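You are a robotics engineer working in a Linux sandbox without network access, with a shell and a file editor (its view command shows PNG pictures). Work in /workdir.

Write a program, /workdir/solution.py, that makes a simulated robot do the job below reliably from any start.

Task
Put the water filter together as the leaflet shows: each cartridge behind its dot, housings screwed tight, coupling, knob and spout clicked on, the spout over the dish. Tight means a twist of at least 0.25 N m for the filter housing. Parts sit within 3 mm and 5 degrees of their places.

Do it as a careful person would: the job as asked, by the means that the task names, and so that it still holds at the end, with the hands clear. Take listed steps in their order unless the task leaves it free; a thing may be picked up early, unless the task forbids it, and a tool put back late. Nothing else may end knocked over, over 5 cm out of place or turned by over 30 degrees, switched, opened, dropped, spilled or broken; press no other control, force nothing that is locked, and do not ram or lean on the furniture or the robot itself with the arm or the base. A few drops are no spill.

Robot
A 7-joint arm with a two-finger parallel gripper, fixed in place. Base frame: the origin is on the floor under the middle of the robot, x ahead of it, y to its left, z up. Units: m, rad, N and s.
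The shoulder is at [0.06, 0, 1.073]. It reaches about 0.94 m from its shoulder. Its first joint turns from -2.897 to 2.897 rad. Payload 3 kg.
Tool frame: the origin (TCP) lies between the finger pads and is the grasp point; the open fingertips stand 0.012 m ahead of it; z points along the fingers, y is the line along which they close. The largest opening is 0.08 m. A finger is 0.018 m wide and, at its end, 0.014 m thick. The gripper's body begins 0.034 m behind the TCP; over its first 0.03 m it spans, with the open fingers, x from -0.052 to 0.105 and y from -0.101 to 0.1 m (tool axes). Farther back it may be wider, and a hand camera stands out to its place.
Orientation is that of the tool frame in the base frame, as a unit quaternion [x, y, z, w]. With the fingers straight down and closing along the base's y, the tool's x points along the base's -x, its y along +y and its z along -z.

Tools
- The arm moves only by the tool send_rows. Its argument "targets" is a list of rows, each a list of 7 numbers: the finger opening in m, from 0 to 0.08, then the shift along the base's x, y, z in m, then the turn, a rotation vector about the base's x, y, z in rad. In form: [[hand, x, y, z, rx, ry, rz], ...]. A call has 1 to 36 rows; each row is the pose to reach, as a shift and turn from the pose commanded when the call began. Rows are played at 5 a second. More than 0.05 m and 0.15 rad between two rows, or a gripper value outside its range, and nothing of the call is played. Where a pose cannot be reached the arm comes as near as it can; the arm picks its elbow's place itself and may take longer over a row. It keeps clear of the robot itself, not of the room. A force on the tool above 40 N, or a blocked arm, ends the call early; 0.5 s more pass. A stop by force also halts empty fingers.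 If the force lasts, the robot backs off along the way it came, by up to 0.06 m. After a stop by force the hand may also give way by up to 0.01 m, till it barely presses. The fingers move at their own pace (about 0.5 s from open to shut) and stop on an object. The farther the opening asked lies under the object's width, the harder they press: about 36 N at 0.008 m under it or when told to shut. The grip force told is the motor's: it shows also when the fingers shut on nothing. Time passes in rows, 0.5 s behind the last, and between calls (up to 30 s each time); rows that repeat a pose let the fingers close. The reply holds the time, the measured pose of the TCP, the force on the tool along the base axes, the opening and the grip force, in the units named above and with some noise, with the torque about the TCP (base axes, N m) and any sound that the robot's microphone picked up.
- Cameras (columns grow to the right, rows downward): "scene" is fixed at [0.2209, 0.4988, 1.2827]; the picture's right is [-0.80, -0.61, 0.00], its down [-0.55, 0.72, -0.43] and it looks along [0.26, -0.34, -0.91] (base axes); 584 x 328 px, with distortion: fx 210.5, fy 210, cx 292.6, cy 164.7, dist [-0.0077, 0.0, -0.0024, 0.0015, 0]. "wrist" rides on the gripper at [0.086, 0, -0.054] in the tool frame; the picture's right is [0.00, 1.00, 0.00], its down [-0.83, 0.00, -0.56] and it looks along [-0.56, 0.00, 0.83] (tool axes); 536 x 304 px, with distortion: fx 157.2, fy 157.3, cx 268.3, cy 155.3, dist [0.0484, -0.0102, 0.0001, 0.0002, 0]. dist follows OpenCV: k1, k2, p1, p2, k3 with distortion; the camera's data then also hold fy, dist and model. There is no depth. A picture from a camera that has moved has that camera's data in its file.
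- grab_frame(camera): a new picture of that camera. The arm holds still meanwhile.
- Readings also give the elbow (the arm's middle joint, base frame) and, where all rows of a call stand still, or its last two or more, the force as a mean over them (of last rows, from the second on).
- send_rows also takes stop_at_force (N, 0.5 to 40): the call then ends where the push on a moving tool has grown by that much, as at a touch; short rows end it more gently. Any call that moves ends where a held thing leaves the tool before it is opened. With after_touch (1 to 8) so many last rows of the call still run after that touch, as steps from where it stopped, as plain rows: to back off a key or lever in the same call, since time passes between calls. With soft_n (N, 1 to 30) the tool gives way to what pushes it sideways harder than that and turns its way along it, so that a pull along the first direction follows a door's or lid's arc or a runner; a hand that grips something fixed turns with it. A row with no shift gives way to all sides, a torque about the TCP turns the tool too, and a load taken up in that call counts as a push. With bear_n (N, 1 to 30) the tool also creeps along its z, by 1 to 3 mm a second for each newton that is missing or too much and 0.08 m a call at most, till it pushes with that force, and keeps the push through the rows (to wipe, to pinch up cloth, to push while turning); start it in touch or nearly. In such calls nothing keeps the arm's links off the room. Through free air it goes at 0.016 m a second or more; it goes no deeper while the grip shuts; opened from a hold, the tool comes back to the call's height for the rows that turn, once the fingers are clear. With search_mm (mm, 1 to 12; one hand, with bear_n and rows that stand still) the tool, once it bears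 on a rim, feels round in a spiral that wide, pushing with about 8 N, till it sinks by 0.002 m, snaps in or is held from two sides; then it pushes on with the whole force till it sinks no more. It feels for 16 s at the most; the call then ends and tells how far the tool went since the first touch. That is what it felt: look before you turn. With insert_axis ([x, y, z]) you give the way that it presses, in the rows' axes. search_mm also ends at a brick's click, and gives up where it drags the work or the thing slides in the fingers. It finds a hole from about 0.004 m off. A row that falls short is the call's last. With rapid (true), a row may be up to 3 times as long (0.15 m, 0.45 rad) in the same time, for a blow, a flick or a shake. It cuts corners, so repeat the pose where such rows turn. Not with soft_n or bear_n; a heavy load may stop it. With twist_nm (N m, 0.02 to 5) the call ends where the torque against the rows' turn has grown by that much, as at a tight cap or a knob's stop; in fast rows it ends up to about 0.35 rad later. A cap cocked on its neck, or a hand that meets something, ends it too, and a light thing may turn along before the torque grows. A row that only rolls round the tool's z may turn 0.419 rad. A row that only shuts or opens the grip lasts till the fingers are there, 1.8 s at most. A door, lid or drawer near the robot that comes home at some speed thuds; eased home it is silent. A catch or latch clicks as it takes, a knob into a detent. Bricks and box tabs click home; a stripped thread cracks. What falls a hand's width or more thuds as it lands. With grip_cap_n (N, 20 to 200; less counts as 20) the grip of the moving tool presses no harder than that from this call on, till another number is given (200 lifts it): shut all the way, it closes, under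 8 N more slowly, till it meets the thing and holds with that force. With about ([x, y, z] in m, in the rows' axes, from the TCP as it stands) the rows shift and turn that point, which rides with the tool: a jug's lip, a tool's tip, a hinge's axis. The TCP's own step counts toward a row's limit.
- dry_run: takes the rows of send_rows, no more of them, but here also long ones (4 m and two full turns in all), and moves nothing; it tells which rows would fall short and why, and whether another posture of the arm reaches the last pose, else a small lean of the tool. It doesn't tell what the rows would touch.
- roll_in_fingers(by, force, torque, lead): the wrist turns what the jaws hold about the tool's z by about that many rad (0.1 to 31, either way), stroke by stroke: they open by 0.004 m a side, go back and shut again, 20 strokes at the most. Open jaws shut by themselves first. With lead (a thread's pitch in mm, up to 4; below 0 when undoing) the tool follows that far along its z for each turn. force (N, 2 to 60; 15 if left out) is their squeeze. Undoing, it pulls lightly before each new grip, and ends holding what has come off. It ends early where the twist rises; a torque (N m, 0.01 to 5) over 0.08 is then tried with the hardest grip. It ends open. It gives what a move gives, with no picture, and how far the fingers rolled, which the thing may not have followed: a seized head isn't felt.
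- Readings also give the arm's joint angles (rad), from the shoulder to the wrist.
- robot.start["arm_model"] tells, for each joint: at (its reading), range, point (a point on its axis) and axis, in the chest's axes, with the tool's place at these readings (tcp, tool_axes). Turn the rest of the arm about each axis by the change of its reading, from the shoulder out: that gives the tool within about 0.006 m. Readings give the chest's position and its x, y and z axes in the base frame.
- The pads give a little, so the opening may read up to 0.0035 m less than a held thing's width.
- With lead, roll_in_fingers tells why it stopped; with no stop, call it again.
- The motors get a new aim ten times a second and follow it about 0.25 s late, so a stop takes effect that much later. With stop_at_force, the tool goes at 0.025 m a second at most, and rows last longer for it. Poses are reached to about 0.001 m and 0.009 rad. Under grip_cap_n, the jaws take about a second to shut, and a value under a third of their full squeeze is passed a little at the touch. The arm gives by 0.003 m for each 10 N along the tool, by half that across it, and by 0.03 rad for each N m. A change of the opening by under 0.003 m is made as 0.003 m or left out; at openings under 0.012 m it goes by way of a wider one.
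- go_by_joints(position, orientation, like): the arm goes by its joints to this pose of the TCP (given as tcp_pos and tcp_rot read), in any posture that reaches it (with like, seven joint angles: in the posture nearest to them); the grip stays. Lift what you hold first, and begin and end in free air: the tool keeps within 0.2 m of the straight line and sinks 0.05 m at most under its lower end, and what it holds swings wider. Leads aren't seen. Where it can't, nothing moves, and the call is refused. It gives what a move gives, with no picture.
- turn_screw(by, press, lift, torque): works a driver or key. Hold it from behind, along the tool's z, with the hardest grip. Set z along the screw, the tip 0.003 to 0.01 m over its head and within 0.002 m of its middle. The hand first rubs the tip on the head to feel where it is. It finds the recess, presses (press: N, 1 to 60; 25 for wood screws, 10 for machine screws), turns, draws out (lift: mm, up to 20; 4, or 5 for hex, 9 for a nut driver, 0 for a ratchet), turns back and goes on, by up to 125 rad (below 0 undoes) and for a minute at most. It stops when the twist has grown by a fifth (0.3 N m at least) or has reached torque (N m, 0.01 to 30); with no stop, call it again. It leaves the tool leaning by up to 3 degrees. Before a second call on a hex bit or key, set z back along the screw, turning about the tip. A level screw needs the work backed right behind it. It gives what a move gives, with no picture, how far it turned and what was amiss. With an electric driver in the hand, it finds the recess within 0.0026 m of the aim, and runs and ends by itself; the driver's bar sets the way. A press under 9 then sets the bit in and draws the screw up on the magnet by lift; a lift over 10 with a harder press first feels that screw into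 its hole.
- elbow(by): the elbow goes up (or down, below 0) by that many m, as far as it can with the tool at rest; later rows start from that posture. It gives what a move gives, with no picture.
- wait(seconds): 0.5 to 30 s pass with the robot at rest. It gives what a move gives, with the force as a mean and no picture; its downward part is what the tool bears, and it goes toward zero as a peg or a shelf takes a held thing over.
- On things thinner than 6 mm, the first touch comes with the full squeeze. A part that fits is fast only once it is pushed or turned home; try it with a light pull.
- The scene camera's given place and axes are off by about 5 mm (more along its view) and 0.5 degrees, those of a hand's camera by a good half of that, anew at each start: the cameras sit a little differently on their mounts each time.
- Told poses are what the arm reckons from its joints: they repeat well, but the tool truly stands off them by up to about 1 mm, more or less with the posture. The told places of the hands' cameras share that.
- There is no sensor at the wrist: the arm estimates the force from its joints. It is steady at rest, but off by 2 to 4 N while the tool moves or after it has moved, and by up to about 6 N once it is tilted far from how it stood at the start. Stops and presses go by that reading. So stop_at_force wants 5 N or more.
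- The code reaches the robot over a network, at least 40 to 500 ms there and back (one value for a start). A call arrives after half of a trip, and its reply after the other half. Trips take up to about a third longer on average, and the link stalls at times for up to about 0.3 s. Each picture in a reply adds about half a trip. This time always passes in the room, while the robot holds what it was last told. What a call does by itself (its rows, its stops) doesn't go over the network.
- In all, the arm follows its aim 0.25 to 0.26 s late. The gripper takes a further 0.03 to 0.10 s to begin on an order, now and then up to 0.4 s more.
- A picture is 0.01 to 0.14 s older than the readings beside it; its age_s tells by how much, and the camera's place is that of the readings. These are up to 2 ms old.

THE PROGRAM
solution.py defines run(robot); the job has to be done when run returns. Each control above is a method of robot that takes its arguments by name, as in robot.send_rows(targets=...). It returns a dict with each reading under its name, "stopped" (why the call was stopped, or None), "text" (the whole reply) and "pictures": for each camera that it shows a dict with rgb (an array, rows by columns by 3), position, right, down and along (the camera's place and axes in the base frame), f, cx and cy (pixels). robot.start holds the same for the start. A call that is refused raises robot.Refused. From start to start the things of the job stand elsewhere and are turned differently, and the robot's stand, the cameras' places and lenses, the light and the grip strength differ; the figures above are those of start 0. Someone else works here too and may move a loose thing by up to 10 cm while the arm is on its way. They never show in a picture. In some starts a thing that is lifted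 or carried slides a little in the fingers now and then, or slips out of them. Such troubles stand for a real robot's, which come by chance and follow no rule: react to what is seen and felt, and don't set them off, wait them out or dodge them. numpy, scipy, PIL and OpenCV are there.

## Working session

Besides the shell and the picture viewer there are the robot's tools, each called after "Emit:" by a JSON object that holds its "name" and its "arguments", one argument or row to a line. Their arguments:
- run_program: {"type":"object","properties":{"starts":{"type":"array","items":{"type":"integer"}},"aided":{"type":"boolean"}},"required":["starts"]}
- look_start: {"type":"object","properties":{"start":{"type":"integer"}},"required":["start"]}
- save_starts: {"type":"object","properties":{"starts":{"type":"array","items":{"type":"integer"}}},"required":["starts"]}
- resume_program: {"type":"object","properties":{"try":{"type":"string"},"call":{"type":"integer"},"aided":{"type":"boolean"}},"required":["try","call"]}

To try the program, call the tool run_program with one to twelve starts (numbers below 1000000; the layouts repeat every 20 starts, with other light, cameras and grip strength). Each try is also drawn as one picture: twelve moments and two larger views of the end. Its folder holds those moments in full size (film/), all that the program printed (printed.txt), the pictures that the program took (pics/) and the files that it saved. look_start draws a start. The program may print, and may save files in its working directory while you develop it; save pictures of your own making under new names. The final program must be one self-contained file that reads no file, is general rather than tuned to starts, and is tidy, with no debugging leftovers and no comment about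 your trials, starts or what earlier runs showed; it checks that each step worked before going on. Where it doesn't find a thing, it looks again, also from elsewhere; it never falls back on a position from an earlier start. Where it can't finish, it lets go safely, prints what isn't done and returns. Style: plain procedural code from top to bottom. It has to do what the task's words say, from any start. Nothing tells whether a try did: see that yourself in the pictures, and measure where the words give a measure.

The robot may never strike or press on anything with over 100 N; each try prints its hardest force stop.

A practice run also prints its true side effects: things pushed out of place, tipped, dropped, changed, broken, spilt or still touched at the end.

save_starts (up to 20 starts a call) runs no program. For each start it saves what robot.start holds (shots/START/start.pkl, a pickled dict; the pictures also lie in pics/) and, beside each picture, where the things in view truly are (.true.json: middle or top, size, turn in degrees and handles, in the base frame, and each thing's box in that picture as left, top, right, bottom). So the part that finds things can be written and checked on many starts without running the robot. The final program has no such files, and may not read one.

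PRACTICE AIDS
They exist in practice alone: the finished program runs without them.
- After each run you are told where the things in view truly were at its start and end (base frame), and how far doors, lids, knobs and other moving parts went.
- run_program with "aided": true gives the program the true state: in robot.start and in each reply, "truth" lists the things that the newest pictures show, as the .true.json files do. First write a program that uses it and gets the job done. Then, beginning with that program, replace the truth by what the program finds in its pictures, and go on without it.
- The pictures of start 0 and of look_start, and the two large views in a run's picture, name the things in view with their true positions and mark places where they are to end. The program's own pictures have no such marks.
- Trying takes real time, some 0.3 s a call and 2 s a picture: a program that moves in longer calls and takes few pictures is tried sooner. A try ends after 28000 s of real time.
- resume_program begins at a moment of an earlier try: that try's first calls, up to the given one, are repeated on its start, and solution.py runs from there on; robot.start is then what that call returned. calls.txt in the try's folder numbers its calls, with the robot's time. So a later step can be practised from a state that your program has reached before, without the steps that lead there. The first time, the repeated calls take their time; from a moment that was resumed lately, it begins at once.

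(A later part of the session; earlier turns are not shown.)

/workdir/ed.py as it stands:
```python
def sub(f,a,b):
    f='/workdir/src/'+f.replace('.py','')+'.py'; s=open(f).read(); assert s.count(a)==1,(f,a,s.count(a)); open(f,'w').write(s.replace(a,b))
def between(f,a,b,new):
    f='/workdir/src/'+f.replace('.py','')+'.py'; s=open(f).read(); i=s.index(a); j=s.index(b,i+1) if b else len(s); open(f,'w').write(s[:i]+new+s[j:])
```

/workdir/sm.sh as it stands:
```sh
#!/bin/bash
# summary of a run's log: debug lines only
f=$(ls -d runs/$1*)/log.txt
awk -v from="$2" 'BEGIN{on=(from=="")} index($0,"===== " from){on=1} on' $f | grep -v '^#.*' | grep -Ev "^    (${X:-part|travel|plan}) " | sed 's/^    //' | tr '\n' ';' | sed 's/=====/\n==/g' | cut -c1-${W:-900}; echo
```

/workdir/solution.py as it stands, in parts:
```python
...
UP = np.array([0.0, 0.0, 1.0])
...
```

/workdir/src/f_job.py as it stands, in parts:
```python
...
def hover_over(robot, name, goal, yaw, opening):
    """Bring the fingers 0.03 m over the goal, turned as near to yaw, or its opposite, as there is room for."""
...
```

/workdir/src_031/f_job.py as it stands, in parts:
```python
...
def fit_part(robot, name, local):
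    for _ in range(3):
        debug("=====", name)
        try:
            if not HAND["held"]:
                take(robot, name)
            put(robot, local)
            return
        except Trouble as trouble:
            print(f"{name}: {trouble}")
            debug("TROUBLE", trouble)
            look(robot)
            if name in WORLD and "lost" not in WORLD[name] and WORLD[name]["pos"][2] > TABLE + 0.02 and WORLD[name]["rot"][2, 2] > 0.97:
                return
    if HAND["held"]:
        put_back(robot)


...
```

```bash
cd /workdir && wc -l src/*.py && cat src/f_job.py
```

```text
   207 src/a_arm.py
   196 src/b_shapes.py
   309 src/c_vision.py
   239 src/d_move.py
   395 src/e_track.py
   867 src/f_job.py
    52 src/z_dev.py
  2265 total


# ---------------------------------------------------------------- taking a part

# For each kind (mm): the height of the grip over its foot, its width there, the opening for taking and for leaving it,
# how high it is held over its seat before it goes in, its top, and the push (N) that seats it.
CARTRIDGE_GRIP = (73, 36, 56, 56, 22, 102, 12)
GRIPS = {"dish": (22, 56, 76, 68, 13, 18, 12), "grille": (16.5, 48, 68, 60, 11, 8, 12), "knob": (19, 32, 52, 46, 21, 24, 30),
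         "coupling": (19, 19, 42, 36, 23, 28, 30), "seal": (12, 4, 22, 36, 19.5, 4, 0), "cap": (17.5, 28, 44, 44, 18, 18, 20),
         "housing": (128, 36, 56, 54, 113, 133, 0), "spout": (147, 12, 40, 36, 24, 174, 30),
         "sediment": CARTRIDGE_GRIP, "carbon": CARTRIDGE_GRIP, "ceramic": CARTRIDGE_GRIP}
SEAL_WALL = 0.024
NECK_TOP = 0.017
# Where a lying part can be gripped, the best first (mm): how far from its foot, and its width there.
CARTRIDGE_HANDLES = [(75, 36), (61, 36), (47, 36)]
HANDLES = {"dish": [(12, 56)], "grille": [(8, 48)], "knob": [(12, 32)], "coupling": [(12, 19)], "cap": [(9, 28)], "seal": [(2, 4)],
           "housing": [(126, 36), (92, 53), (65, 53)], "spout": [(128, 12), (105, 12), (80, 12)],
           "sediment": CARTRIDGE_HANDLES, "carbon": CARTRIDGE_HANDLES, "ceramic": CARTRIDGE_HANDLES}
# From this cost on, the hand comes too near to something.
CRAMPED = 6
YAWS = np.arange(-12, 12) * math.pi / 12
SPARE_SPOTS = [(0.19, -0.08), (0.19, 0), (0.19, 0.08), (0.08, 0.19), (0, 0.19)]
BLOCKED = []
SET_ASIDE = set()


def grip_of(kind):
    keys = ("height", "width", "take", "leave", "hover", "top")
    return dict(zip(keys, np.array(GRIPS[kind][:6]) * MM), push=GRIPS[kind][6])


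def hidden_share(things, eyes, others):
    """How much of each thing's outline the others hide from the eye that goes with it."""
    shares = []
    for thing, eye in zip(things, eyes):
        points = outline(thing, eye)[0][::4]
        shares.append(np.any([covered(points, eye, other, 1.0) for other in others] + [np.zeros(len(points))], 0).mean())
    return np.array(shares)


def standing_grips(thing):
    """The ways to grip a standing part: the tool's yaw and lean, the TCP's place from the part's foot, and a cost."""
    kind, height, bearing = thing["kind"], grip_of(thing["kind"])["height"], bearing_of(thing["pos"])
    if kind == "spout":
        tip_lean = math.asin(thing["rot"][2, 0])
        return [(yaw_of(thing) + math.pi + spin, lean - tip_lean, height * thing["rot"][:, 2], 4 * abs(spin) + 3 * lean)
                for spin in (0, 0.12, -0.12, 0.25, -0.25) for lean in (0, 0.15, 0.3)]
    if kind == "seal":
        raised = thing["pos"][2] > floor_at(thing["pos"][None])[0] + 0.004
        sides = yaw_of(WORLD["big tray"]) + np.array([1, -1]) * math.pi / 2 if raised else YAWS
        return [(yaw, 0, SEAL_WALL * heading(side) + height * UP, 0.3 * abs(wrap(yaw - bearing)))
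                for side in sides for yaw in (side + math.pi / 2, side - math.pi / 2)]
    return [(bearing + yaw, lean, (height + 0.005 * abs(lean)) * UP, 0.03 * yaw ** 2 + 4 * abs(lean))
            for yaw in YAWS for lean in (0, -0.2, 0.2, -0.4, 0.4, -0.55, -0.7)]


def ways_down(held):
    """The tool's leans at which the held part can be let go so that it comes to stand, or to lie if it was overturned.
    With each go the TCP's height over the floor and a cost."""
    kind, axis = held["kind"], held["rot"][:, 2]
    upright = 0.0 if kind == "seal" else math.atan2(-axis[0], -axis[2])
    leans = np.r_[upright, np.arange(-1.6, 1.01, 0.1)]
    rots, tilts, balls = np.array([tool_down(0, lean) for lean in leans]), np.abs(wrap(leans - upright)), cloud_of(held)
    touch = (balls[:, 3] - rots[:, 2] @ balls[:, :3].T).max(1)
    heights = np.max([touch, depth_of(HAND_BOXES, rots) + 0.009, depth_of(finger_boxes(0.08), rots)], 0)
    if kind in TALL or kind == "seal":
        good = (tilts == 0) & (heights < touch + 0.003)
    elif kind in ("dish", "grille"):
        good = tilts < 1.25
    else:
        good = (tilts < 0.5) | ((tilt_of(held["home"]) > 2.3) & (np.abs(tilts - LYING) < 0.3))
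    costs = 3 * tilts + 100 * (heights - touch) + 0.5 * leans ** 2
    good &= (leans > -1.61) & (leans < 1.01) & (heights < touch + 0.045)
    return sorted(np.c_[leans, heights, costs][good].tolist(), key=lambda way: way[2])[:3]


def fallen_grips(thing, along):
    """The ways to grip a fallen part so that it can be turned upright between the fingers' line; a seal goes by its high side."""
    kind, axis = thing["kind"], thing["rot"][:, 2]
    facing = math.atan2(axis[1], axis[0])
    if kind == "seal":
        return [(side + across, 0, thing["rot"] @ (SEAL_WALL * unit(heading(side) @ thing["rot"] * [1, 1, 0])) + 0.0115 * UP, abs(spin))
                for spin in (0, 0.3, -0.3, 0.6, -0.6, 1, -1) for side in [facing + math.pi + spin] for across in (LYING, -LYING)]
    handle = place_in(thing, UP * (-0.002 if tilt_of(thing) > 2.3 else along))
    floor, grips = floor_at(handle[None])[0], []
    for yaw in facing + (YAWS[::2] if tilt_of(thing) > 2.9 else np.array([0, math.pi])):
        for lean in (-0.75, -0.63, -0.5, -0.3, -0.15, 0, 0.15, 0.27, 0.35, 0.42):
            rot = tool_down(yaw, lean)
            sunk = max(0.0, floor + depth_of(finger_boxes(0.08), rot[None])[0] + 0.001 - handle[2]) / math.cos(lean)
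            for back in (sunk, 0.008) if sunk < 0.004 else (sunk,):
                tcp = handle - back * rot[:, 2]
                ways = ways_down(dict(make_thing(kind, (thing["pos"] - tcp) @ rot, rot.T @ thing["rot"]), home=thing))
                if ways:
                    own = hand_room(tcp[None], rot[None], cloud_of(thing), HAND_BOXES)[0]
                    blind = kind == "spout" and lean > 0
                    grips.append((yaw, lean, tcp - thing["pos"], ways[0][2] + gap_cost(own + 0.016) + (back > sunk) + 4 * blind))
    return grips


def plan_grips(thing, others, choices, opening):
    """The best of the ways to grip a part; the plan's grip is the TCP's place from the part's foot."""
    grip = grip_of(thing["kind"])
    rots = np.array([tool_down(yaw, lean) for yaw, lean, _, _ in choices])
    grips = np.array([choice[2] for choice in choices])
    goals = thing["pos"] + grips
    rise = max(0.03, grip["top"] + 0.022 - grip["height"]) if stands(thing) else 0.05
    eyes = goals + rise * UP + rots @ CAMERA["at"]
    near = [other for other in others if other["kind"] in GRIPS and np.linalg.norm((other["pos"] - thing["pos"])[:2]) < 0.14]
    dislike = np.array([choice[3] for choice in choices]) + 3 * hidden_share([thing] * len(eyes), eyes, near)
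    failed = sum(((np.linalg.norm(goals - pos, axis=1) < 0.011) & (np.abs(rots[:, :, 1] @ rot[:, 1]) > 0.9) for pos, rot in BLOCKED), 0)
    plan = plan_visit(goals, rots, dislike + 4 * failed, rise, opening, np.vstack([cloud_of(other) for other in others]))
    return dict(plan, grip=grips[plan["choice"]], foot=thing["pos"], opening=opening, tight=plan["cost"] - dislike[plan["choice"]])


def plan_take(thing, others):
    """The best way to take a part. Where room is short, other handles and a narrower opening are tried."""
    grip, plans = grip_of(thing["kind"]), []
    handles = [(0.0, grip["width"])] if stands(thing) else np.array(HANDLES[thing["kind"]]) * MM
    for spare in (grip["take"] - grip["width"], 0.009):
        for along, width in handles:
            choices = standing_grips(thing) if stands(thing) else fallen_grips(thing, along)
            if choices and not any(plan["tight"] < CRAMPED - 1 for plan in plans):
                plans.append(dict(plan_grips(thing, others, choices, width + spare), width=width))
    if not plans:
        raise Trouble("the part can't be stood up")
    return min(plans, key=lambda plan: plan["cost"])


def drag_out(robot, name):
    """Draw or roll a part that lies too close to something into the open, with the shut fingertips on top of it."""
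    thing, cloud = WORLD[name], cloud_without(name)
    balls, axis = cloud_of(thing), thing["rot"][:, 2]
    top = place_in(thing, UP * grip_of(thing["kind"])["top"] * 0.45) if tilt_of(thing) > 1 else middle_of(thing)
    top[2] = (balls[:, 2] + balls[:, 3])[np.linalg.norm((balls[:, :3] - top)[:, :2], axis=1) < 0.04].max()
    walls = cloud[(cloud[:, 2] > lowest_of(thing) + 0.003) & (cloud[:, 2] < top[2] + 0.03)]
    yaws = math.atan2(axis[1], axis[0]) + (YAWS[::6] if abs(axis[2]) < 0.5 else YAWS[::2])
    gaps = np.array([[np.linalg.norm(balls[:, None, :2] + far * heading(yaw)[:2] - walls[:, :2], axis=2).min()
                      for far in (0.008, 0.016, 0.024)] for yaw in yaws])
    outward = 40 * max(0.0, np.linalg.norm(top[:2]) - 0.65) * (1 + np.cos(yaws - bearing_of(top)))
    costs = outward + 300 * (0.04 - np.minimum(gaps[:, 0] + gaps[:, 2], 3 * gaps[:, 1]).clip(max=0.04))
    choices = [(yaw, spin, cost) for yaw, cost in zip(yaws, costs) for spin in (LYING, -LYING)]
    plan = plan_visit(np.array([top + FINGERTIP * UP - 0.006 * heading(yaw) for yaw, _, _ in choices]),
                      np.array([tool_down(yaw + spin) for yaw, spin, _ in choices]),
                      np.array([cost for _, _, cost in choices]), 0.03, 0.0, cloud)
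    debug("DRAG", name, top, round(choices[plan["choice"]][0], 2), np.round(gaps * 1e3))
    go_over(robot, plan, cloud_without())
    set_fingers(robot, 0.0)
    go_down(robot, plan)
    thing["lost"] = "unseen"
    if glide(robot, -0.036 * UP, pace=0.003, rest=2, stop_at_force=6):
        way = heading(choices[plan["choice"]][0])
        glide(robot, 0.036 * way, pace=0.002, rest=3, stop_at_force=20)
        thing["pos"] = thing["pos"] + 0.022 * way
    glide(robot, 0.006 * UP, pace=0.001)


def make_way(robot, name):
    """Make room for the hand at a part: set aside the tall neighbour that is most in the way, or else drag the part out."""
    thing = WORLD[name]
    tall = [other for other in WORLD if other not in (name, *FITTED) and (other, name) not in SET_ASIDE
            and WORLD[other]["kind"] in TALL and stands(WORLD[other])
            and np.linalg.norm((middle_of(WORLD[other]) - middle_of(thing))[:2]) < 0.17]
    if tall and plan_take(thing, others_than(name, *tall))["tight"] < CRAMPED:
        worst = max(tall, key=lambda other: plan_take(thing, others_than(name, *set(tall) - {other}))["cost"])
        debug("SET ASIDE", worst)
        SET_ASIDE.add((worst, name))
        if worst == "spout":
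            swivel_spout(robot)
        else:
            grasp(robot, worst, False)
            lift(robot)
            set_down(robot, middle_of(thing))
    elif not (stands(thing) and thing["kind"] in TALL):
        drag_out(robot, name)


def look_beside(robot, name):
    """Look at the spout across its bend, for only that shows how it leans."""
    thing = WORLD[name]
    yaw = min((yaw_of(thing) + side * 1.4 for side in (1, -1)), key=lambda yaw: abs(wrap(yaw - bearing_of(thing["pos"]))))
    view = look_from(robot, place_in(thing, np.array([-0.04, 0, 0.25])) - 0.06 * heading(yaw), yaw)
    track_part([view], name, 0.012, passing=True)
    return view


def go_to_part(robot, name, may_clear):
    """Bring the open fingers just over the part, wherever it is by then."""
    for attempt in range(9):
        find_lost(robot, name)
        beside = [look_beside(robot, name)] if name == "spout" and stands(WORLD[name]) else []
        if "lost" in WORLD[name]:
            continue
        cloud = cloud_without(name)
        plan = plan_take(WORLD[name], others_than(name))
        if plan["tight"] > CRAMPED and may_clear and attempt < 4:
            debug("CRAMPED", plan["tight"])
            make_way(robot, name)
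            continue
        go_over(robot, plan, cloud_without())
        set_fingers(robot, plan["opening"])
        view = look(robot)
        if well_shown(view, name) and not track_part([view] + beside, name, 0.006, passing=True):
            continue
        track_around(view, plan["goal"], name)
        if np.linalg.norm(WORLD[name]["pos"] - plan["foot"]) > 0.008 or np.abs(cloud_without(name) - cloud).max() > 0.012:
            continue
        go_down(robot, plan)
        if track_part([look(robot)] + beside, name, 0.008) and np.linalg.norm(WORLD[name]["pos"] - plan["foot"]) < 0.012:
            return plan
    raise Trouble(f"the {name} doesn't stay in view")


def grasp(robot, name, may_clear=True):
    plan = go_to_part(robot, name, may_clear)
    thing = WORLD[name]
    kind, grip = thing["kind"], grip_of(thing["kind"])
    goal = place_in(thing, grip["height"] * UP) if kind == "spout" and stands(thing) else thing["pos"] + plan["grip"]
    for _ in range(2):
        move(robot, np.r_[goal[:2], HAND["pos"][2] - 0.003], plan["rot"], pace=0.008)
    if move(robot, goal, plan["rot"], pace=0.005, rest=2, stop_at_force=10) and HAND["pos"][2] > goal[2] + 0.003:
        thing["lost"] = "unseen"
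        BLOCKED.append((goal, plan["rot"]))
        raise Trouble(f"the fingers met something on the way to the {name}")
    set_fingers(robot, 0.0)
    if not max(0.0022, plan["width"] - 0.004) < HAND["width"] < plan["width"] + 0.0025:
        set_fingers(robot, plan["opening"])
        thing["lost"] = "unseen"
        BLOCKED.append((goal, plan["rot"]))
        if kind in TALL and not stands(thing) and middle_of(thing)[2] > TABLE + 0.035:
            MISTAKEN.append(middle_of(thing))
        raise Trouble(f"the fingers didn't close on the {name} as they should")
    pos, rot = (thing["pos"] - HAND["pos"]) @ HAND["rot"], HAND["rot"].T @ thing["rot"]
    axis = unit(rot[:, 2] * [1, 0, 1])
    if kind == "seal":
        pos[1] = math.copysign(SEAL_WALL, pos[1]) if stands(thing) else pos[1]
    elif kind == "spout" and stands(thing):
        pos[1], rot = 0.0, np.stack([np.cross([0, -1, 0], axis), [0, -1, 0], axis], 1)
    else:
        pos[1], rot = 0.0, turn(np.cross(rot[:, 2], axis)) @ rot
    HAND["held"] = dict(make_thing(kind, pos, rot), name=name, width=HAND["width"], home=WORLD.pop(name))
    if stands(thing):
        measure_grip(look(robot))


def draw_spout(robot):
    """Draw the spout out of its holder. Its plug binds there when it leans, so it is righted first, and a picture
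    has to show that the tray stayed down."""
    held, tray = HAND["held"], WORLD["small tray"]
    plug = place_in(held, 0.008 * UP)
    pivot = HAND["pos"] + HAND["rot"] @ plug
    tray["holder"] = pivot - 0.008 * UP
    resting, plain = locate([look(robot)], tray, [])
    for lean in (0.015, 0.04, 0.0):
        axis = unit(UP - lean * tray["rot"][:, 0])
        rot = turn(np.cross((HAND["rot"] @ held["rot"])[:, 2], axis)) @ HAND["rot"]
        move(robot, pivot - rot @ plug, rot, pace=0.003, rest=2)
        glide(robot, 0.02 * axis, pace=0.004, rest=0)
        glide(robot, 0.028 * UP, pace=0.006, rest=2)
        score = locate([look(robot)], resting, [], 0.004)[1]
< truncated lines 268-548 >
...f rim < gap_to(local) < 0.015 and kind in CARTRIDGES:
            push_home(robot, 28)
            debug("gap after pushing on", gap_to(local) * 1e3)
            if gap_to(local) < 0.007:
                return False
        if gap_to(local) < rim:
            if grip["push"] > 15 and not heard:
                heard = push_home(robot, grip["push"])
                debug("gap after push", gap_to(local) * 1e3, heard)
            if heard or kind != "spout":
                return heard
        glide(robot, UP * max(0.005, min(0.026, grip["hover"]) - gap_to(local)), pace=0.004, rest=2)
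    raise Trouble("the part doesn't go into its seat")


def leave(robot, local):
    """Open the fingers and draw them up past the part."""
    held, HAND["held"] = HAND["held"], None
    grip = grip_of(held["kind"])
    WORLD[held["name"]] = make_thing(held["kind"], place_in(WORLD["base"], local), WORLD["base"]["rot"])
    if held["kind"] == "seal":
        set_fingers(robot, HAND["width"] + 0.0033)
        set_fingers(robot, HAND["width"] + 0.004)
    else:
        set_fingers(robot, HAND["width"] + 0.0045)
        glide(robot, UP * (0.002 if grip["top"] > 0.05 else 0.008), pace=0.002)
    set_fingers(robot, grip["leave"])
    glide(robot, UP * max(0.02, grip["top"] + 0.02 - grip["height"]), pace=0.006, rest=2)


def seat_of(name, local):
    return make_thing(WORLD[name]["kind"], place_in(WORLD["base"], local), WORLD["base"]["rot"])


def seal_on_neck(view, seat, others):
    """The pose, level or cocked, in which a seal on its neck explains the most of the red in the view."""
    def red_shown(thing):
        spots = place_in(thing, circle(0.0249, 48) + 0.002 * UP)
        return (sample(view["tints"]["red"], project(view, spots[unhidden(view, spots, others)])) - 0.6).sum()

    guesses = [dict(seat, pos=seat["pos"] + 0.012 * tilt ** 2 * heading(way) + height * UP, rot=turn(tilt * heading(way + math.pi / 2)))
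               for tilt in (0, 0.14, 0.28, 0.41) for way in (YAWS[::2] if tilt else [0])
               for height in np.arange(0.025 * tilt, 0.022 - 0.022 * tilt, 0.0015)]
    moves = freedom((0.001, 0.001, 0.002), (0.02, 0.02, 0))
    fits = [fit_thing([view], guess, others, moves) for guess in sorted(guesses, key=red_shown)[-6:] + [seat]]
    return max(fits, key=lambda thing: red_shown(thing) * likeness([view], thing, others))


def find_on_seat(robot, name, local):
    """How far off its seat a picture shows the part, and how tilted; a part that isn't there at all is lost."""
    view = look(robot)
    track_base(view, 0.004, name)
    others, seat = hiders(view, name), seat_of(name, local)
    if seat["kind"] == "seal":
        thing = seal_on_neck(view, seat, others)
    elif seat["kind"] == "cap":
        thing, _ = locate([view], seat, others, 0.012)
    elif seat["kind"] == "grille":
        seat["pos"] = seat_in_view(view, "grille", local)
        thing, _ = locate([view], seat, others, 0.008)
    else:
        lifts = np.outer(np.arange(-0.002, 0.022, 0.0005), UP)
        thing = dict(seat, pos=seat["pos"] + lifts[shift_scores([view], seat, others, lifts).argmax()])
        thing = fit_thing([view], thing, others, freedom((0.0003, 0.0003, 0.005)))
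    score = likeness([view], thing, others)
    debug("over seat", name, np.round((thing["pos"] - seat["pos"]) * 1e3, 1), round(math.degrees(math.acos(min(1, thing["rot"][2, 2])))), round(score, 2))
    if not seen(thing, 1.45 * score):
        WORLD[name]["lost"] = "unseen"
        raise Trouble(f"the {name} isn't on its seat")
    WORLD[name] = thing
    return thing["pos"] - seat["pos"], math.acos(min(1.0, thing["rot"][2, 2]))


def hover_over(robot, name, goal, yaw, opening):
    """Bring the fingers 0.03 m over the goal, turned as near to yaw, or its opposite, as there is room for."""
    cloud = cloud_without(name, "base")
    now = hand_yaw()
    rots = np.array([tool_down(yaw + spin) for spin in YAWS])
    plan = plan_visit(np.tile(goal, (len(rots), 1)), rots, 2 * np.abs(np.sin(YAWS)) + 0.2 * np.abs(wrap(yaw + YAWS - now)), 0.03, opening, cloud)
    if abs(wrap(yaw + YAWS[plan["choice"]] - now)) > 0.05 or np.linalg.norm(plan["hover"] - HAND["pos"]) > 0.05:
        go_over(robot, plan, cloud_without())
        go_down(robot, plan)
    set_fingers(robot, opening)
    settle(robot, plan["hover"], plan["rot"])
    return plan


def press(robot, name, local, spin=0.0):
    """Push a part home with the fingertips; gives how high it then stands over its seat."""
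    kind = WORLD[name]["kind"]
    opening = {"seal": 0.034, "dish": 0.04}.get(kind, 0.0)
    goal = place_in(WORLD["base"], local + (grip_of(kind)["top"] + FINGERTIP) * UP)
    tipped = WORLD[name]["rot"][:2, 2]
    yaw = hand_yaw() + spin
    plan = hover_over(robot, name, goal, math.atan2(tipped[0], -tipped[1]) if np.linalg.norm(tipped) > 0.07 else yaw, opening)
    if kind == "seal":
        touch_down(robot, 0.02)
        debug("rim", (HAND["pos"][2] - goal[2]) * 1e3 + 4)
        glide(robot, -UP * 0.002, pace=0.001, rest=2)
        set_fingers(robot, 0.048)
    if not touch_down(robot, HAND["pos"][2] - goal[2]) and kind != "housing":
        push_home(robot, 32 if kind in ("seal", "knob", "coupling") or HAND["pos"][2] > goal[2] + 0.0015 else 10)
    gap = HAND["pos"][2] - goal[2]
    debug("pressed", name, gap * 1e3)
    move(robot, plan["hover"], pace=0.008, rest=2)
    set_fingers(robot, 0.06)
    return gap


def straighten(robot, name, local, lean):
    """Push a cap, and the leaning cartridge under it, upright between the fingers."""
    grip = grip_of("cap")
    goal = place_in(WORLD["base"], local + grip["height"] * UP)
    plan = hover_over(robot, name, goal, math.atan2(lean[1], lean[0]) + math.pi / 2, 0.06)
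    move(robot, goal, plan["rot"], pace=0.004, rest=2, stop_at_force=10)
    set_fingers(robot, grip["width"] + 0.0008)
    set_fingers(robot, 0.06)
    move(robot, plan["hover"], pace=0.008, rest=2)


def rub_in(robot, name, local):
    """See from the side whether the grille lies in the dish. If it rests on the rim, rub it in with the shut fingertips."""
    goal = place_in(WORLD["base"], local + (grip_of("grille")["top"] + FINGERTIP) * UP)
    yaw = hand_yaw() + math.pi / 2
    for attempt in range(4):
        hover_over(robot, name, goal + 0.01 * UP, yaw, 0.05)
        off, _ = find_on_seat(robot, name, local)
        if np.linalg.norm(off @ HAND["rot"] * [0.5, 1, 0]) < 0.0018 + 0.0002 * attempt:
            return
        set_fingers(robot, 0.0)
        move(robot, goal + off / 2 + 0.005 * UP, pace=0.005, rest=2)
        play(robot, np.zeros((10, 6)), bear_n=6)
        glide(robot, -unit(off) * (np.linalg.norm(off) + 0.001), pace=0.0005, rest=3, bear_n=6)
        glide(robot, 0.02 * UP, pace=0.004)
    raise Trouble(f"the {name} doesn't lie in the dish")


def check_seat(robot, name, local, heard):
    """See that the part sits in its place, and help it there where it doesn't."""
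    kind = WORLD[name]["kind"]
    if kind == "spout":
        return
    if kind == "grille":
        rub_in(robot, name, local)
        return
    if kind == "housing":
        if press(robot, name, local) > 0.002:
            raise Trouble(f"the {name} isn't down on its seal")
        return
    for attempt in range(5):
        off, tilt = find_on_seat(robot, name, local)
        if np.linalg.norm(off) < 0.0018 and tilt < 0.06 and (heard or attempt or kind not in ("knob", "coupling", "seal")):
            return
        if kind == "cap" and attempt:
            straighten(robot, name, local, off)
        elif press(robot, name, local, (attempt > 0) * math.pi / 2) < 0.001 and attempt > 1:
            return
    raise Trouble(f"the {name} doesn't sit in its place")


def grip_crown(robot, name, local):
    """Bring the open fingers, upright, round the crown of a housing that stands on its neck."""
    goal = place_in(WORLD["base"], local + (grip_of("housing")["height"] + 0.005) * UP)
    hover_over(robot, name, goal, bearing_of(goal), grip_of("housing")["leave"])
    move(robot, goal, pace=0.005, rest=2, stop_at_force=10)


def screw_on(robot, name, local):
    """Turn the housing between the fingers down its thread till it is tight, and feel that it is."""
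    for call in range(4):
        if call:
            track_base(look(robot), 0.004, name)
            nominal = place_in(WORLD["base"], local + grip_of("housing")["height"] * UP)
            move(robot, np.r_[nominal[:2], min(HAND["pos"][2], nominal[2] + 0.006)], pace=0.003, rest=2)
        note(robot.roll_in_fingers(by=20, force=25, torque=0.42, lead=3), may_stop=True)
        HAND["opening"] = HAND["width"]
        debug("screwed", (HAND["pos"] - place_in(WORLD["base"], local + grip_of("housing")["height"] * UP)) * 1e3)
        if "rose" in HAND["text"]:
            set_fingers(robot, 0.0)
            rest = HAND["torque"][2]  # dev
            tight = play(robot, np.outer(np.linspace(0.01, 0.25, 25), [0, 0, 0, 0, 0, -1]), twist_nm=0.33)
            debug("twist", HAND["torque"][2] - rest, tight)
            set_fingers(robot, grip_of("housing")["leave"])
            if tight:
                glide(robot, UP * 0.03, pace=0.006, rest=2)
                return
    raise Trouble("the housing doesn't get tight")


def screw_on_again(robot, name, local):
    """Undo a housing that stands on its neck till it is free of its thread, and screw it on anew."""
    grip_crown(robot, name, local)
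    note(robot.roll_in_fingers(by=-18, force=40, lead=-3), may_stop=True)
    set_fingers(robot, grip_of("housing")["leave"])
    glide(robot, UP * 0.03, pace=0.006, rest=2)
    track_base(look(robot), 0.004, name)
    grip_crown(robot, name, local)
    screw_on(robot, name, local)


def put(robot, local):
    """Put the held part in at this place on the base; tells of a click."""
    name, kind = HAND["held"]["name"], HAND["held"]["kind"]
    for _ in range(4):
        cloud = cloud_without()
        plan = plan_put(local, cloud)
        go_over(robot, plan, cloud)
        view = look(robot)
        measure_held(view)
        moved = track_base(view, 0.008)
        track_around(view, plan["goal"])
        if moved < 0.01 and np.abs(cloud_without() - cloud).max() < 0.012:
            break
    height = grip_of(kind)["hover"] + 0.004 * (kind == "seal")
    go_down(robot, dict(plan, hover=place_in(WORLD["base"], local) + height * UP - plan["rot"] @ HAND["held"]["pos"]))
    if kind == "housing":
        line_up(robot, local, grip_of(kind)["hover"])
        if glide(robot, -UP * (gap_to(local) - 0.026), pace=0.006, rest=2, stop_at_force=10):
            raise Trouble("the housing doesn't pass over its cartridge")
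    heard = line_up(robot, local, grip_of(kind)["hover"], 0.0006) if kind == "seal" else insert(robot, local)
    if kind == "housing" and HAND["rot"][2, 2] < -0.998:
        HAND["held"], WORLD[name] = None, make_thing(kind, place_in(WORLD["base"], local))
    else:
        leave(robot, local)
        if kind == "housing":
            grip_crown(robot, name, local)
    if kind == "housing":
        screw_on(robot, name, local)
    return heard


def on_seat(name, local):
    """Whether a loose part is in or on its seat, so that it only has to be pushed or screwed home."""
    if name not in WORLD or name == "spout":
        return False
    off = WORLD[name]["pos"] - place_in(WORLD["base"], local)
    return np.linalg.norm(off[:2]) < 0.007 and abs(off[2]) < 0.024 and tilt_of(WORLD[name]) < (0.45 if "seal" in name else 0.1)


def fit_part(robot, name, local):
    """Fit a part at this place on the base and see that it sits there; after trouble, go on from how things then are."""
    nudged = False
    for attempt in range(6):
        debug("=====", name)
        try:
            if HAND["held"] and (attempt == 3 or HAND["held"]["name"] != name):
                set_down(robot)
            if not HAND["held"]:
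                if name not in WORLD:
                    return
                find_lost(robot, name)
            heard = False
            if "housing" in name and on_seat(name, local):
                screw_on_again(robot, name, local)
            elif on_seat(name, local) and not nudged:
                nudged = True
            else:
                nudged = False
                take(robot, name)
                heard = put(robot, local)
            check_seat(robot, name, local, heard)
            FITTED[name] = local
            set_base(WORLD["base"])
            return
        except (Trouble, robot.Refused) as trouble:
            print(f"{name}: {trouble}")
            debug("TROUBLE", trouble)


def get_to_know(robot):
    """Find all the things and read the dots; gives the steps in the leaflet's order, each a part and its place on the base."""
    WORLD.clear()
    far_views = survey(robot)
    necks = read_dots(study_base(robot, far_views))
    study_tray(robot, "big tray", far_views)
    study_tray(robot, "small tray", far_views)
    steps = [("dish", SEAT), ("knob", STEM), ("coupling", NIPPLE), ("grille", SEAT + 0.014 * UP)]
    steps += [(f"seal {i + 1}", neck) for i, neck in enumerate(NECKS)]
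    steps += [(name, NECKS[necks[name]]) for name in CARTRIDGES]
    steps += [(f"cap {i + 1}", neck + 0.092 * UP) for i, neck in enumerate(NECKS)]
    steps += [(f"housing {i + 1}", neck + 0.0035 * UP) for i, neck in enumerate(NECKS[::-1])]
    return steps + [("spout", SOCKET)]


def make_room(robot):
    """Where the spout is in the way of the hand, turn it aside."""
    if max(plan_take(WORLD[name], others_than(name, "dish", "grille"))["cost"] for name in ("dish", "cap 1", "cap 2")) > 3:
        debug("===== swivel")
        swivel_spout(robot)


def put_down(robot):
    """Bring what is still in the fingers down where it is, till it touches, and let go."""
    if HAND["held"]:
        touch_down(robot, lowest_of(held_in_world(HAND["held"], HAND["pos"], HAND["rot"])) - TABLE)
        let_go(robot)


def try_to(action, robot, tries):
    for _ in range(tries):
        try:
            return action(robot)
        except (Trouble, robot.Refused) as trouble:
            print(f"Trouble: {trouble}")
            debug("TROUBLE", trouble)


def run(robot):
    robot = Spy(robot)
    learn_arm(robot.start)
    learn_camera(robot.start)
    note(robot.start)
    HAND["opening"] = 0.08
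    steps = try_to(get_to_know, robot, 3)
    if not steps:
        print("Nothing is done: the things weren't found.")
        return
    steps = dev_steps(steps, robot)
    try_to(make_room, robot, 1)
    for i, (name, local) in enumerate(steps):
        if all(other in FITTED for other, place in steps[:i] if np.allclose(place[:2], local[:2])):
            fit_part(robot, name, local)
    if HAND["held"]:
        try_to(set_down, robot, 1)
    try_to(put_down, robot, 2)
    try_to(go_clear, robot, 2)
    missing = [name for name, _ in steps if name not in FITTED]
    print("Not done: " + ", ".join(missing) if missing else "The water filter is put together.")
```

```bash
cd /workdir && sed -n 268,550p src/f_job.py
```

```text
def lift(robot):
    """Draw the part that was just gripped off its place."""
    if HAND["held"]["kind"] == "spout" and stands(HAND["held"]["home"]):
        draw_spout(robot)
    else:
        glide(robot, 0.012 * UP, pace=0.005, rest=0)


def take(robot, name):
    """Get the part upright into the fingers; one that has fallen over is stood up first."""
    for _ in range(5):
        if not HAND["held"]:
            grasp(robot, name)
            lift(robot)
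        if stands(HAND["held"]["home"]):
            return
        set_down(robot)
    raise Trouble(f"the {name} won't stand")


def free_spots(held, shunned):
    """Places on and behind the trays where the held part has room to stand, each with the cost of taking it from there."""
    if held["kind"] == "spout":
        return [(WORLD["small tray"]["holder"], 0.0)]
    spots = [place_in(WORLD[tray], np.array(local) * MM) for tray in LAYOUT for local in LAYOUT[tray].values() if not local[2]]
    spots += [place_in(WORLD["big tray"], np.array([x, y, 0])) for x, y in SPARE_SPOTS] + [middle_of(held["home"])]
    cloud, radius = cloud_without(), max(tube[4] for tube in SHAPES[held["kind"]]["tubes"] + SHAPES[held["kind"]].get("glass", []))
    if shunned is not None:
        spots = [spot for spot in spots if np.linalg.norm((spot - held["home"]["pos"])[:2]) > 0.03]
    free = []
    for spot, floor in zip(spots, floor_at(np.array(spots))):
        if np.linalg.norm(cloud[:, :2] - spot[:2], axis=1).min() > radius * MM + 0.012 and np.linalg.norm(spot[:2]) < 0.85:
            thing = make_thing(held["kind"], np.r_[spot[:2], floor])
            near = 0.0 if shunned is None else 200 * max(0.0, 0.18 - np.linalg.norm((spot - shunned)[:2]))
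            free.append((thing["pos"], min(plan_take(thing, others_than())["cost"], 30) + 0.5 * (floor == TABLE) + near))
    if not free:
        raise Trouble("there is no room to set it down")
    return sorted(free, key=lambda match: match[1])[:8]


def way_out(held, rots):
    """How far the fingers have to go back before they rise: a spout that was stood up reaches over one of them."""
    return -0.08 * unit(rots[..., 2] * [1, 1, 0]) * (held["kind"] == "spout" and abs(held["rot"][1, 0]) > 0.5)


def plan_set_down(held, cloud, shunned):
    choices = []
    for spot, cost in free_spots(held, shunned):
        for lean, height, more in ways_down(held):
            for rot in (tool_down(yaw, lean) for yaw in YAWS):
                choices.append(((spot - rot @ held["pos"]) * [1, 1, 0] + (spot[2] + height) * UP, rot, cost + more))
    if not choices:
        raise Trouble("it can't be set down as it is held")
    goals, rots, dislike = (np.array(column) for column in zip(*choices))
    opening = min(0.08, held["width"] + 0.02)
    if held["kind"] == "spout":
        backs, costs = goals + way_out(held, rots), np.full(len(goals), 30.0)
        q, index = postures(backs, rots)
        np.minimum.at(costs, index, posture_cost(q, cloud))
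        balls = cloud_of(held)[:, :3]
        gaps = [np.linalg.norm((goal + balls[-30:] @ rot.T)[:, None] - cloud[:, :3], axis=2).min() for goal, rot in zip(goals, rots)]
        dislike += costs + hand_cost(backs, rots, cloud, opening, load_boxes(None)) + gap_cost(np.array(gaps) - 0.012)
    return plan_visit(goals, rots, dislike, 0.05, opening, cloud, held)


def set_down(robot, shunned=None):
    """Stand the held part up in a free place, or the spout in its holder, and let go."""
    held = HAND["held"]
    kind, cloud = held["kind"], cloud_without()
    go_clear(robot)
    if kind in TALL:
        measure_held(look(robot))
    plan = plan_set_down(held, cloud, shunned)
    debug("SET DOWN", plan["goal"], round(plan["rot"][2, 2], 2))
    foot = plan["goal"] + plan["rot"] @ held["pos"]
    go_over(robot, plan, cloud)
    go_down(robot, plan)
    if kind not in TALL:
        move(robot, plan["goal"], plan["rot"], pace=0.004, rest=2, stop_at_force=10)
    for attempt in range(3 if kind in TALL else 0):
        for _ in range(2):
            measure_held(look(robot))
            rot = turn(np.cross((HAND["rot"] @ held["rot"])[:, 2], UP)) @ HAND["rot"]
            settle(robot, foot + 0.022 * UP - rot @ held["pos"], rot)
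        touch_down(robot, 0.022)
        if kind == "spout" and foot_height() > foot[2] + 0.008:
            play(robot, np.zeros((30, 6)), bear_n=8, search_mm=6 + 3 * attempt, insert_axis=[0, 0, -1])
        if kind != "spout" or foot_height() < foot[2] + 0.008:
            break
        glide(robot, UP * 0.01, pace=0.003)
    debug("letting go", np.round((HAND["pos"] + HAND["rot"] @ held["pos"] - foot) * 1e3, 1))
    let_go(robot)


def foot_height():
    return held_in_world(HAND["held"], HAND["pos"], HAND["rot"])["pos"][2]


def let_go(robot):
    """Open the fingers and draw them away; the part has to be looked for again."""
    held, HAND["held"] = HAND["held"], None
    WORLD[held["name"]] = dict(held_in_world(held, HAND["pos"], HAND["rot"]), lost="unseen")
    set_fingers(robot, HAND["width"] + 0.0045)
    set_fingers(robot, held["width"] + 0.02)
    if way_out(held, HAND["rot"]).any():
        HAND["plan"] = None
        glide(robot, way_out(held, HAND["rot"]), pace=0.006)
    go_clear(robot)


def swivel_spout(robot):
    """Turn the spout in its holder, so that it no longer reaches over the parts on its tray."""
    grasp(robot, "spout", False)
    held = HAND["held"]
    foot, facing = held_in_world(held, HAND["pos"], HAND["rot"])["pos"], yaw_of(held["home"])
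    for spin, lean in ((0, 0), (-1.4, 0), (-2.8, 0), (-2.8, SPOUT_LEAN)):
        rot = turn(UP * (facing + spin)) @ turn([0, -lean, 0]) @ held["rot"].T
        move(robot, foot - rot @ held["pos"], rot, pace=0.004)
    HAND["held"], WORLD["spout"] = None, held_in_world(held, HAND["pos"], HAND["rot"])
    set_fingers(robot, HAND["width"] + 0.0045)
    set_fingers(robot, grip_of("spout")["leave"])
    glide(robot, UP * 0.047, pace=0.008, rest=2)
    track_part([look(robot)], "spout", 0.008, passing=True)


def keep_held(view, thing):
    HAND["held"].update(pos=(thing["pos"] - view["tcp"]) @ view["tool"], rot=view["tool"].T @ thing["rot"])


def held_in_view(view):
    """The held part, to be told by its edges alone; what may hide it; and axes across the pads, between them and up the part."""
    held = HAND["held"]
    thing = held_in_world(held, view["tcp"], view["tool"])
    if held["kind"] != "seal":
        thing = dict(thing, kind="held", shape=shape_of(held))
    others = [WORLD["base"]] + [WORLD[name] for name in FITTED if held["kind"] != "housing"]
    between, up = view["tool"][:, 1], thing["rot"][:, 2]
    return thing, others, np.stack([unit(np.cross(between, up)), between, up], 1)


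def measure_grip(view):
    """Measure where the fingers have the part while it still stands, so that its height is known."""
    before, others, axes = held_in_view(view)
    spin = {"spout": (0.003, 0.03, 0), "seal": (0.01, 0.01, 0)}.get(HAND["held"]["kind"], (0, 0, 0))
    thing = fit_thing([view], before, others, freedom((0.003, 0.001, 0), spin, axes), pivot=view["tcp"])
    debug("grip", np.round((thing["pos"] - before["pos"]) @ view["tool"] * 1e3, 1), np.round(turn_of(thing["rot"] @ before["rot"].T) @ view["tool"], 3), round(likeness([view], thing, others), 2), held_truth(view, thing))
    keep_held(view, thing)


def measure_held(view):
    """See whether the held part has slid along the fingers or, failing that, swung between them."""
    before, others, axes = held_in_view(view)
    long = grip_of(HAND["held"]["kind"])["top"] > 0.05
    slides = np.outer(np.arange(-0.012, 0.0085, 0.0005), axes[:, 2])
    scores = shift_scores([view], before, others, slides) * (1 - 8 * np.linalg.norm(slides, axis=1))
    thing = fit_thing([view], dict(before, pos=before["pos"] + slides[scores.argmax()]), others,
                      freedom((0, 0.0005, 0.002), (0.003 * long, 0.01 * long, 0), axes), pivot=view["tcp"])
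    if HAND["held"]["kind"] == "seal":
        thing = fit_thing([view], before, others, freedom((0.0003, 0.0005, 0.002), (0.02, 0.01, 0), axes), pivot=view["tcp"])
    score = likeness([view], thing, others)
    shifts = square(0.008, 0.001) @ axes[:, [0, 2, 1]].T
    best = (0.0, None)
    for angle in np.arange(-0.3, 0.31, 0.025 if long else 0.075):
        swing = turn(angle * axes[:, 1])
        guess = dict(before, pos=view["tcp"] + swing @ (before["pos"] - view["tcp"]), rot=swing @ before["rot"])
        scores = shift_scores([view], guess, others, shifts)
        if scores.max() > best[0]:
            best = (scores.max(), dict(guess, pos=guess["pos"] + shifts[scores.argmax()]))
    swung = fit_thing([view], best[1], others, freedom((0.001, 0.0005, 0.002), (0.005, 0.05, 0), axes), pivot=view["tcp"])
    other = likeness([view], swung, others)
    if other > max(1.2 * score, 0.42):
        thing = swung
    debug("held", np.round((thing["pos"] - before["pos"]) @ view["tool"] * 1e3, 1), np.round(turn_of(thing["rot"] @ before["rot"].T) @ view["tool"], 3), round(score, 2), round(other, 2), held_truth(view, thing))
    keep_held(view, thing)


# ---------------------------------------------------------------- fitting a part

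def plan_put(local, cloud):
    """The best way to bring the held part, upright, to its seat on the base."""
    held, base = HAND["held"], WORLD["base"]
    grip = grip_of(held["kind"])
    upright = base["rot"] @ held["rot"].T
    facing = wrap(math.atan2(-upright[0, 1], upright[1, 1]) - yaw_of(base))
    spins = np.zeros(1) if held["kind"] == "spout" else YAWS - facing
    rots = turn(np.outer(spins, UP)) @ upright
    goals = place_in(base, local) - rots @ held["pos"]
    stop = NECK_TOP * (held["kind"] == "seal")
    return plan_visit(goals + stop * UP, rots, 0.4 * wrap(spins + facing) ** 2 * (len(spins) > 1), grip["hover"] - stop, grip["leave"], cloud, held)


def seat_in_view(view, kind, local):
    """Where a part's foot is to end. A cap goes by its cartridge and the grille by the dish, for these have play."""
    bearers = {"cap": CARTRIDGES, "grille": ("dish",)}.get(kind, ())
    for name in bearers:
        if name in FITTED and FITTED[name][1] == local[1]:
            lean = 0.02 * (kind == "cap")
            bearer = fit_thing([view], WORLD[name], hiders(view, name), freedom((0.001, 0.001, 0), (lean, lean, 0)))
            debug("bearer", np.round((place_in(bearer, local - FITTED[name]) - place_in(WORLD["base"], local)) * 1e3, 1))
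            return place_in(bearer, local - FITTED[name])
    return place_in(WORLD["base"], local)


def line_up(robot, local, height, slack=0.0012):
    """Bring the held part upright over its seat, height above it, by what the camera shows of both."""
    seats = []
    for attempt in range(7):
        view = look(robot)
        measure_held(view)
        if track_base(view, 0.004) > 0.02:
            raise Trouble("the base was moved")
        seats.append(seat_in_view(view, HAND["held"]["kind"], local))
        seat = np.mean([seat for seat in seats if np.linalg.norm(seat - seats[-1]) < 0.004], 0)
        held = HAND["held"]
        thing = held_in_world(held, view["tcp"], view["tool"])
        righting = np.cross(thing["rot"][:, 2], UP)
        if held["kind"] == "spout":
            righting = righting + UP * wrap(yaw_of(WORLD["base"]) - yaw_of(thing))
        rot = turn(righting) @ view["tool"]
        goal = seat + height * UP - rot @ held["pos"]
        miss = np.linalg.norm((seat - thing["pos"])[:2])
        debug("miss", np.round((seat - thing["pos"]) * 1e3, 1), np.round(righting, 3))
        goal, rot = goal + HAND["pos"] - view["tcp"], rot @ view["tool"].T @ HAND["rot"]
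        if miss < slack * (1 + 0.12 * attempt) and np.linalg.norm(righting) < 0.015 + 0.003 * attempt and abs(goal[2] - HAND["pos"][2]) < 2 * slack:
            for below in () if held["kind"] == "seal" else (0.0015, 0.003):
                move(robot, goal - below * UP, rot, pace=0.003)
            return
        settle(robot, goal, rot)
    raise Trouble("the part doesn't line up with its seat")


def gap_to(local):
    """How far the held part's foot is above its seat."""
    return foot_height() - place_in(WORLD["base"], local)[2]


def clicked():
    return "snap" in HAND["text"] or "click" in HAND["text"]


def touch_down(robot, depth):
    """Go down slowly till the push has grown by 10 N, at most by depth and what the arm gives. Tells of a click."""
    glide(robot, -UP * (depth + 0.006), pace=0.003, rest=2, stop_at_force=10)
    return clicked()


def push_home(robot, force):
    """From a light touch, push harder step by step, till a click or up to force, and ease off. Tells of a click."""
    start, light, aim = HAND["pos"][2], HAND["force"][2], 0.0
    heard = False
    while aim < 0.03 and not heard and HAND["force"][2] - light < force - 2 and np.linalg.norm(HAND["force"]) < 33.5:
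        step = 0.003 if HAND["force"][2] - light < force - 20 else 0.0013
        if glide(robot, -UP * step, pace=0.0013, rest=2, stop_at_force=40):
            return clicked()
        aim += step
        heard = clicked()
    glide(robot, UP * (aim - start + HAND["pos"][2]), pace=0.003, rest=2)
    return heard


def insert(robot, local):
    """Lower the held part into its seat; tells of a click."""
    kind = HAND["held"]["kind"]
    grip = grip_of(kind)
    rim = {"housing": 0.0135}.get(kind, 0.0095 if grip["push"] > 15 else 0.0029)
    for attempt in range(3):
        line_up(robot, local, 0.026 if kind == "housing" else grip["hover"])
        heard = touch_down(robot, gap_to(local))
        debug("gap", gap_to(local) * 1e3)
        if gap_to(local) > rim and attempt and kind not in CARTRIDGES + ("seal",):
            play(robot, np.zeros((30, 6)), bear_n=10, search_mm=3)
            debug("gap after search", gap_to(local) * 1e3)
        if rim < gap_to(local) < 0.015 and kind in CARTRIDGES:
            push_home(robot, 28)
            debug("gap after pushing on", gap_to(local) * 1e3)
            if gap_to(local) < 0.007:
                return False
        if gap_to(local) < rim:
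            if grip["push"] > 15 and not heard:
                heard = push_home(robot, grip["push"])
                debug("gap after push", gap_to(local) * 1e3, heard)
            if heard or kind != "spout":
                return heard
```

```bash
cd /workdir && cat exp_grille.py; for r in runs/036_* runs/035_*; do echo "$(basename $r): $(W=3000 ./sm.sh $(basename $r) grille | grep '== grille' | tr ';' '\n' | grep -E 'over seat grille|true|gap|TROUBLE' | tr '\n' ';' | cut -c1-700)"; done
```

```text
SUBSET.update({k: ("dish", "knob", "grille", "seal") for k in range(20)})
WRONG = {0: (3.5, 0), 2: (-3.5, 0), 5: (5, 0), 8: (-5, 0), 10: (0, 3.5), 14: (2.5, 0), 17: (-2.7, 1), 19: (4, -1.5)}
DEV["cap"] = 1100
real_seat, real_insert, real_steps, real_leave = seat_in_view, insert, dev_steps, leave
def dev_steps(steps, robot): return [s for s in real_steps(steps, robot) if s[0] not in ("seal 1", "seal 2")]
def seat_in_view(view, kind, local):
    seat = real_seat(view, kind, local)
    if kind == "grille" and HAND["held"] and DEV["layout"] in WRONG:
        x, y = WRONG[DEV["layout"]]
        seat = seat + MM * (x * heading(hand_yaw()) + y * heading(hand_yaw() + math.pi / 2))
    return seat
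def insert(robot, local):
    if HAND["held"]["kind"] != "grille" or DEV["layout"] not in WRONG:
        return real_insert(robot, local)
    line_up(robot, local, 0.011); touch_down(robot, gap_to(local)); debug("gap", gap_to(local) * 1e3, "WRONG", WRONG.pop(DEV["layout"]))
    return False
def leave(robot, local):
    held = HAND["held"]
    if held["kind"] != "seal" or DEV.get("dropped"):
        return real_leave(robot, local)
    DEV["dropped"] = True
    rng = np.random.default_rng(DEV["layout"])
    glide(robot, np.r_[rng.normal(size=2) * 0.002, rng.uniform(0.002, 0.012)], pace=0.003)
    HAND["held"] = None; set_fingers(robot, 0.012)
    thing = held_in_world(held, HAND["pos"], HAND["rot"])
    WORLD[held["name"]] = dict(thing, pos=np.r_[thing["pos"][:2], TABLE], lost="fallen")
    raise Trouble("DROPPED on purpose")
real_find = find_on_seat
def find_on_seat(robot, name, local):
    try: return real_find(robot, name, local)
    finally: debug("true", [(t["centre"], t["tilt"]) for t in DEV["truth"] or [] if ("drip" in t["name"] and name == "grille")])
036_start74: gap 2.13 WRONG (2.5, 0);over seat grille [4.2, 1.7, 0.0] 0 0.57;true [([0.503, 0.012, 0.737], 0), ([0.507, 0.012, 0.748], 6)];over seat grille [3.3, 1.9, 0.0] 0 0.44;true [([0.502, 0.012, 0.737], 0), ([0.505, 0.012, 0.748], 7)];over seat grille [2.3, 1.7, 0.0] 0 0.51;true [([0.502, 0.012, 0.737], 0), ([0.505, 0.012, 0.748], 7)];
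036_start80: gap 2.031 WRONG (3.5, 0);over seat grille [3.4, -1.7, 0.0] 0 0.51;true [([0.427, 0.011, 0.737], 0), ([0.43, 0.01, 0.748], 5)];over seat grille [-0.4, -0.5, 0.0] 0 0.56;true [([0.426, 0.012, 0.737], 0), ([0.426, 0.011, 0.746], 0)];
036_start82: gap 1.737 WRONG (-3.5, 0);over seat grille [-1.8, 2.7, 0.0] 0 0.55;true [([0.51, 0.013, 0.737], 0), ([0.507, 0.014, 0.748], 6)];over seat grille [-0.3, -1.4, 0.0] 0 0.58;true [([0.51, 0.012, 0.737], 0), ([0.51, 0.011, 0.746], 0)];
036_start85: gap 2.079 WRONG (5, 0);over seat grille [5.2, 0.8, 0.0] 0 0.51;true [([0.389, 0.009, 0.737], 0), ([0.393, 0.008, 0.748], 8)];over seat grille [-1.8, -0.9, 0.0] 0 0.61;true [([0.387, 0.009, 0.737], 0), ([0.386, 0.009, 0.746], 0)];
036_start88: gap 1.226 WRONG (-5, 0);over seat grille [0.1, -3.7, 0.0] 0 0.51;true [([0.496, 0.316, 0.737], 0), ([0.494, 0.313, 0.748], 6)];over seat grille [0.1, 0.7, 0.0] 0 0.56;true [([0.496, 0.316, 0.737], 0), ([0.495, 0.316, 0.746], 0)];
036_start90: gap 2.914 WRONG (0, 3.5);over seat grille [0.9, 6.7, 0.0] 0 0.38;true [([0.389, 0.036, 0.737], 0), ([0.388, 0.039, 0.748], 7)];over seat grille [-0.9, -2.1, 0.0] 0 0.54;true [([0.388, 0.034, 0.737], 0), ([0.388, 0.033, 0.746], 0)];
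036_start97: gap 1.576 WRONG (-2.7, 1);over seat grille [-2.8, 0.5, 0.0] 0 0.42;true [([0.456, 0.133, 0.737], 0), ([0.454, 0.134, 0.748], 6)];over seat grille [1.5, 0.7, 0.0] 0 0.52;true [([0.457, 0.133, 0.737], 0), ([0.458, 0.133, 0.746], 0)];
036_start99: TROUBLE the fingers didn't close on the grille as they should;gap 0.5805 WRONG (4, -1.5);over seat grille [0.6, -0.5, 0.0] 0 0.56;true [([0.37, 0.162, 0.737], 0), ([0.371, 0.162, 0.746], 0)];
035_start61: gap 0.8871;over seat grille [0.0, 0.1, 0.3] 0 0.56;
035_start62: gap 0.2681;over seat grille [-0.0, -0.1, -0.7] 0 0.56;
035_start63: gap 0.5081;over seat grille [0.0, -0.0, 0.3] 0 0.45;
035_start64: gap 0.6764;over seat grille [-0.1, 0.2, -0.0] 0 0.51;
035_start65: gap 0.1854;over seat grille [0.0, 0.1, 0.3] 0 0.52;
035_start66: gap 0.2662;over seat grille [-0.0, 0.1, 0.6] 0 0.48;
035_start67: gap -0.07019;over seat grille [0.1, 0.0, 0.3] 0 0.59;
035_start68: gap 0.6148;over seat grille [-0.1, 0.1, 0.3] 0 0.45;
035_start69: gap 0.6476;over seat grille [-0.0, 0.2, 0.0] 0 0.54;
035_start74: TROUBLE the part doesn't line up with its seat;gap 2.619;over seat grille [0.0, -0.0, 3.1] 0 0.41;over seat grille [-0.0, -0.1, 6.0] 0 0.48;over seat grille [0.0, -0.0, -0.2] 0 0.21;
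035_start76: gap 0.06495;over seat grille [0.0, -0.1, -0.1] 0 0.58;
035_start79: gap 0.44;over seat grille [0.1, -0.2, -0.4] 0 0.59;
```

```bash
cd /workdir && cp -r src src_036 && python - <<'E'
from ed import *
sub('f_job', """    for attempt in range(4):
        hover_over(robot, name, goal + 0.01 * UP, yaw, 0.05)""", """    for _ in range(3):
        hover_over(robot, name, goal + 0.01 * UP, yaw, 0.05)""")
sub('f_job', "< 0.0018 + 0.0002 * attempt:", "< 0.0018:")
s=open('src/f_job.py').read()
print(s.count("except (Trouble, robot.Refused) as trouble"))
s=s.replace("except (Trouble, robot.Refused) as trouble","except (Trouble, ValueError, robot.Refused) as trouble")
open('src/f_job.py','w').write(s)
E
python final.py && wc -l solution.py && python -c "import ast;ast.parse(open('solution.py').read())" && grep -n -i -E "debug|truth|DEV\b|spy|open\(" solution.py; head -30 solution.py
```

```text
2
2174 lines; longest 148
2173 solution.py
import math

import cv2
import numpy as np
from scipy.spatial.transform import Rotation

TABLE = 0.72
UP = np.array([0.0, 0.0, 1.0])
MM = 0.001

ARM = {}
WORLD = {}
BUMPS = []


# ---------------------------------------------------------------- geometry

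def unit(v):
    return v / np.maximum(np.linalg.norm(v, axis=-1, keepdims=True), 1e-12)


def turn(vector):
    return Rotation.from_rotvec(vector).as_matrix()


def turn_of(matrix):
    return Rotation.from_matrix(matrix).as_rotvec()


def heading(angle):
```

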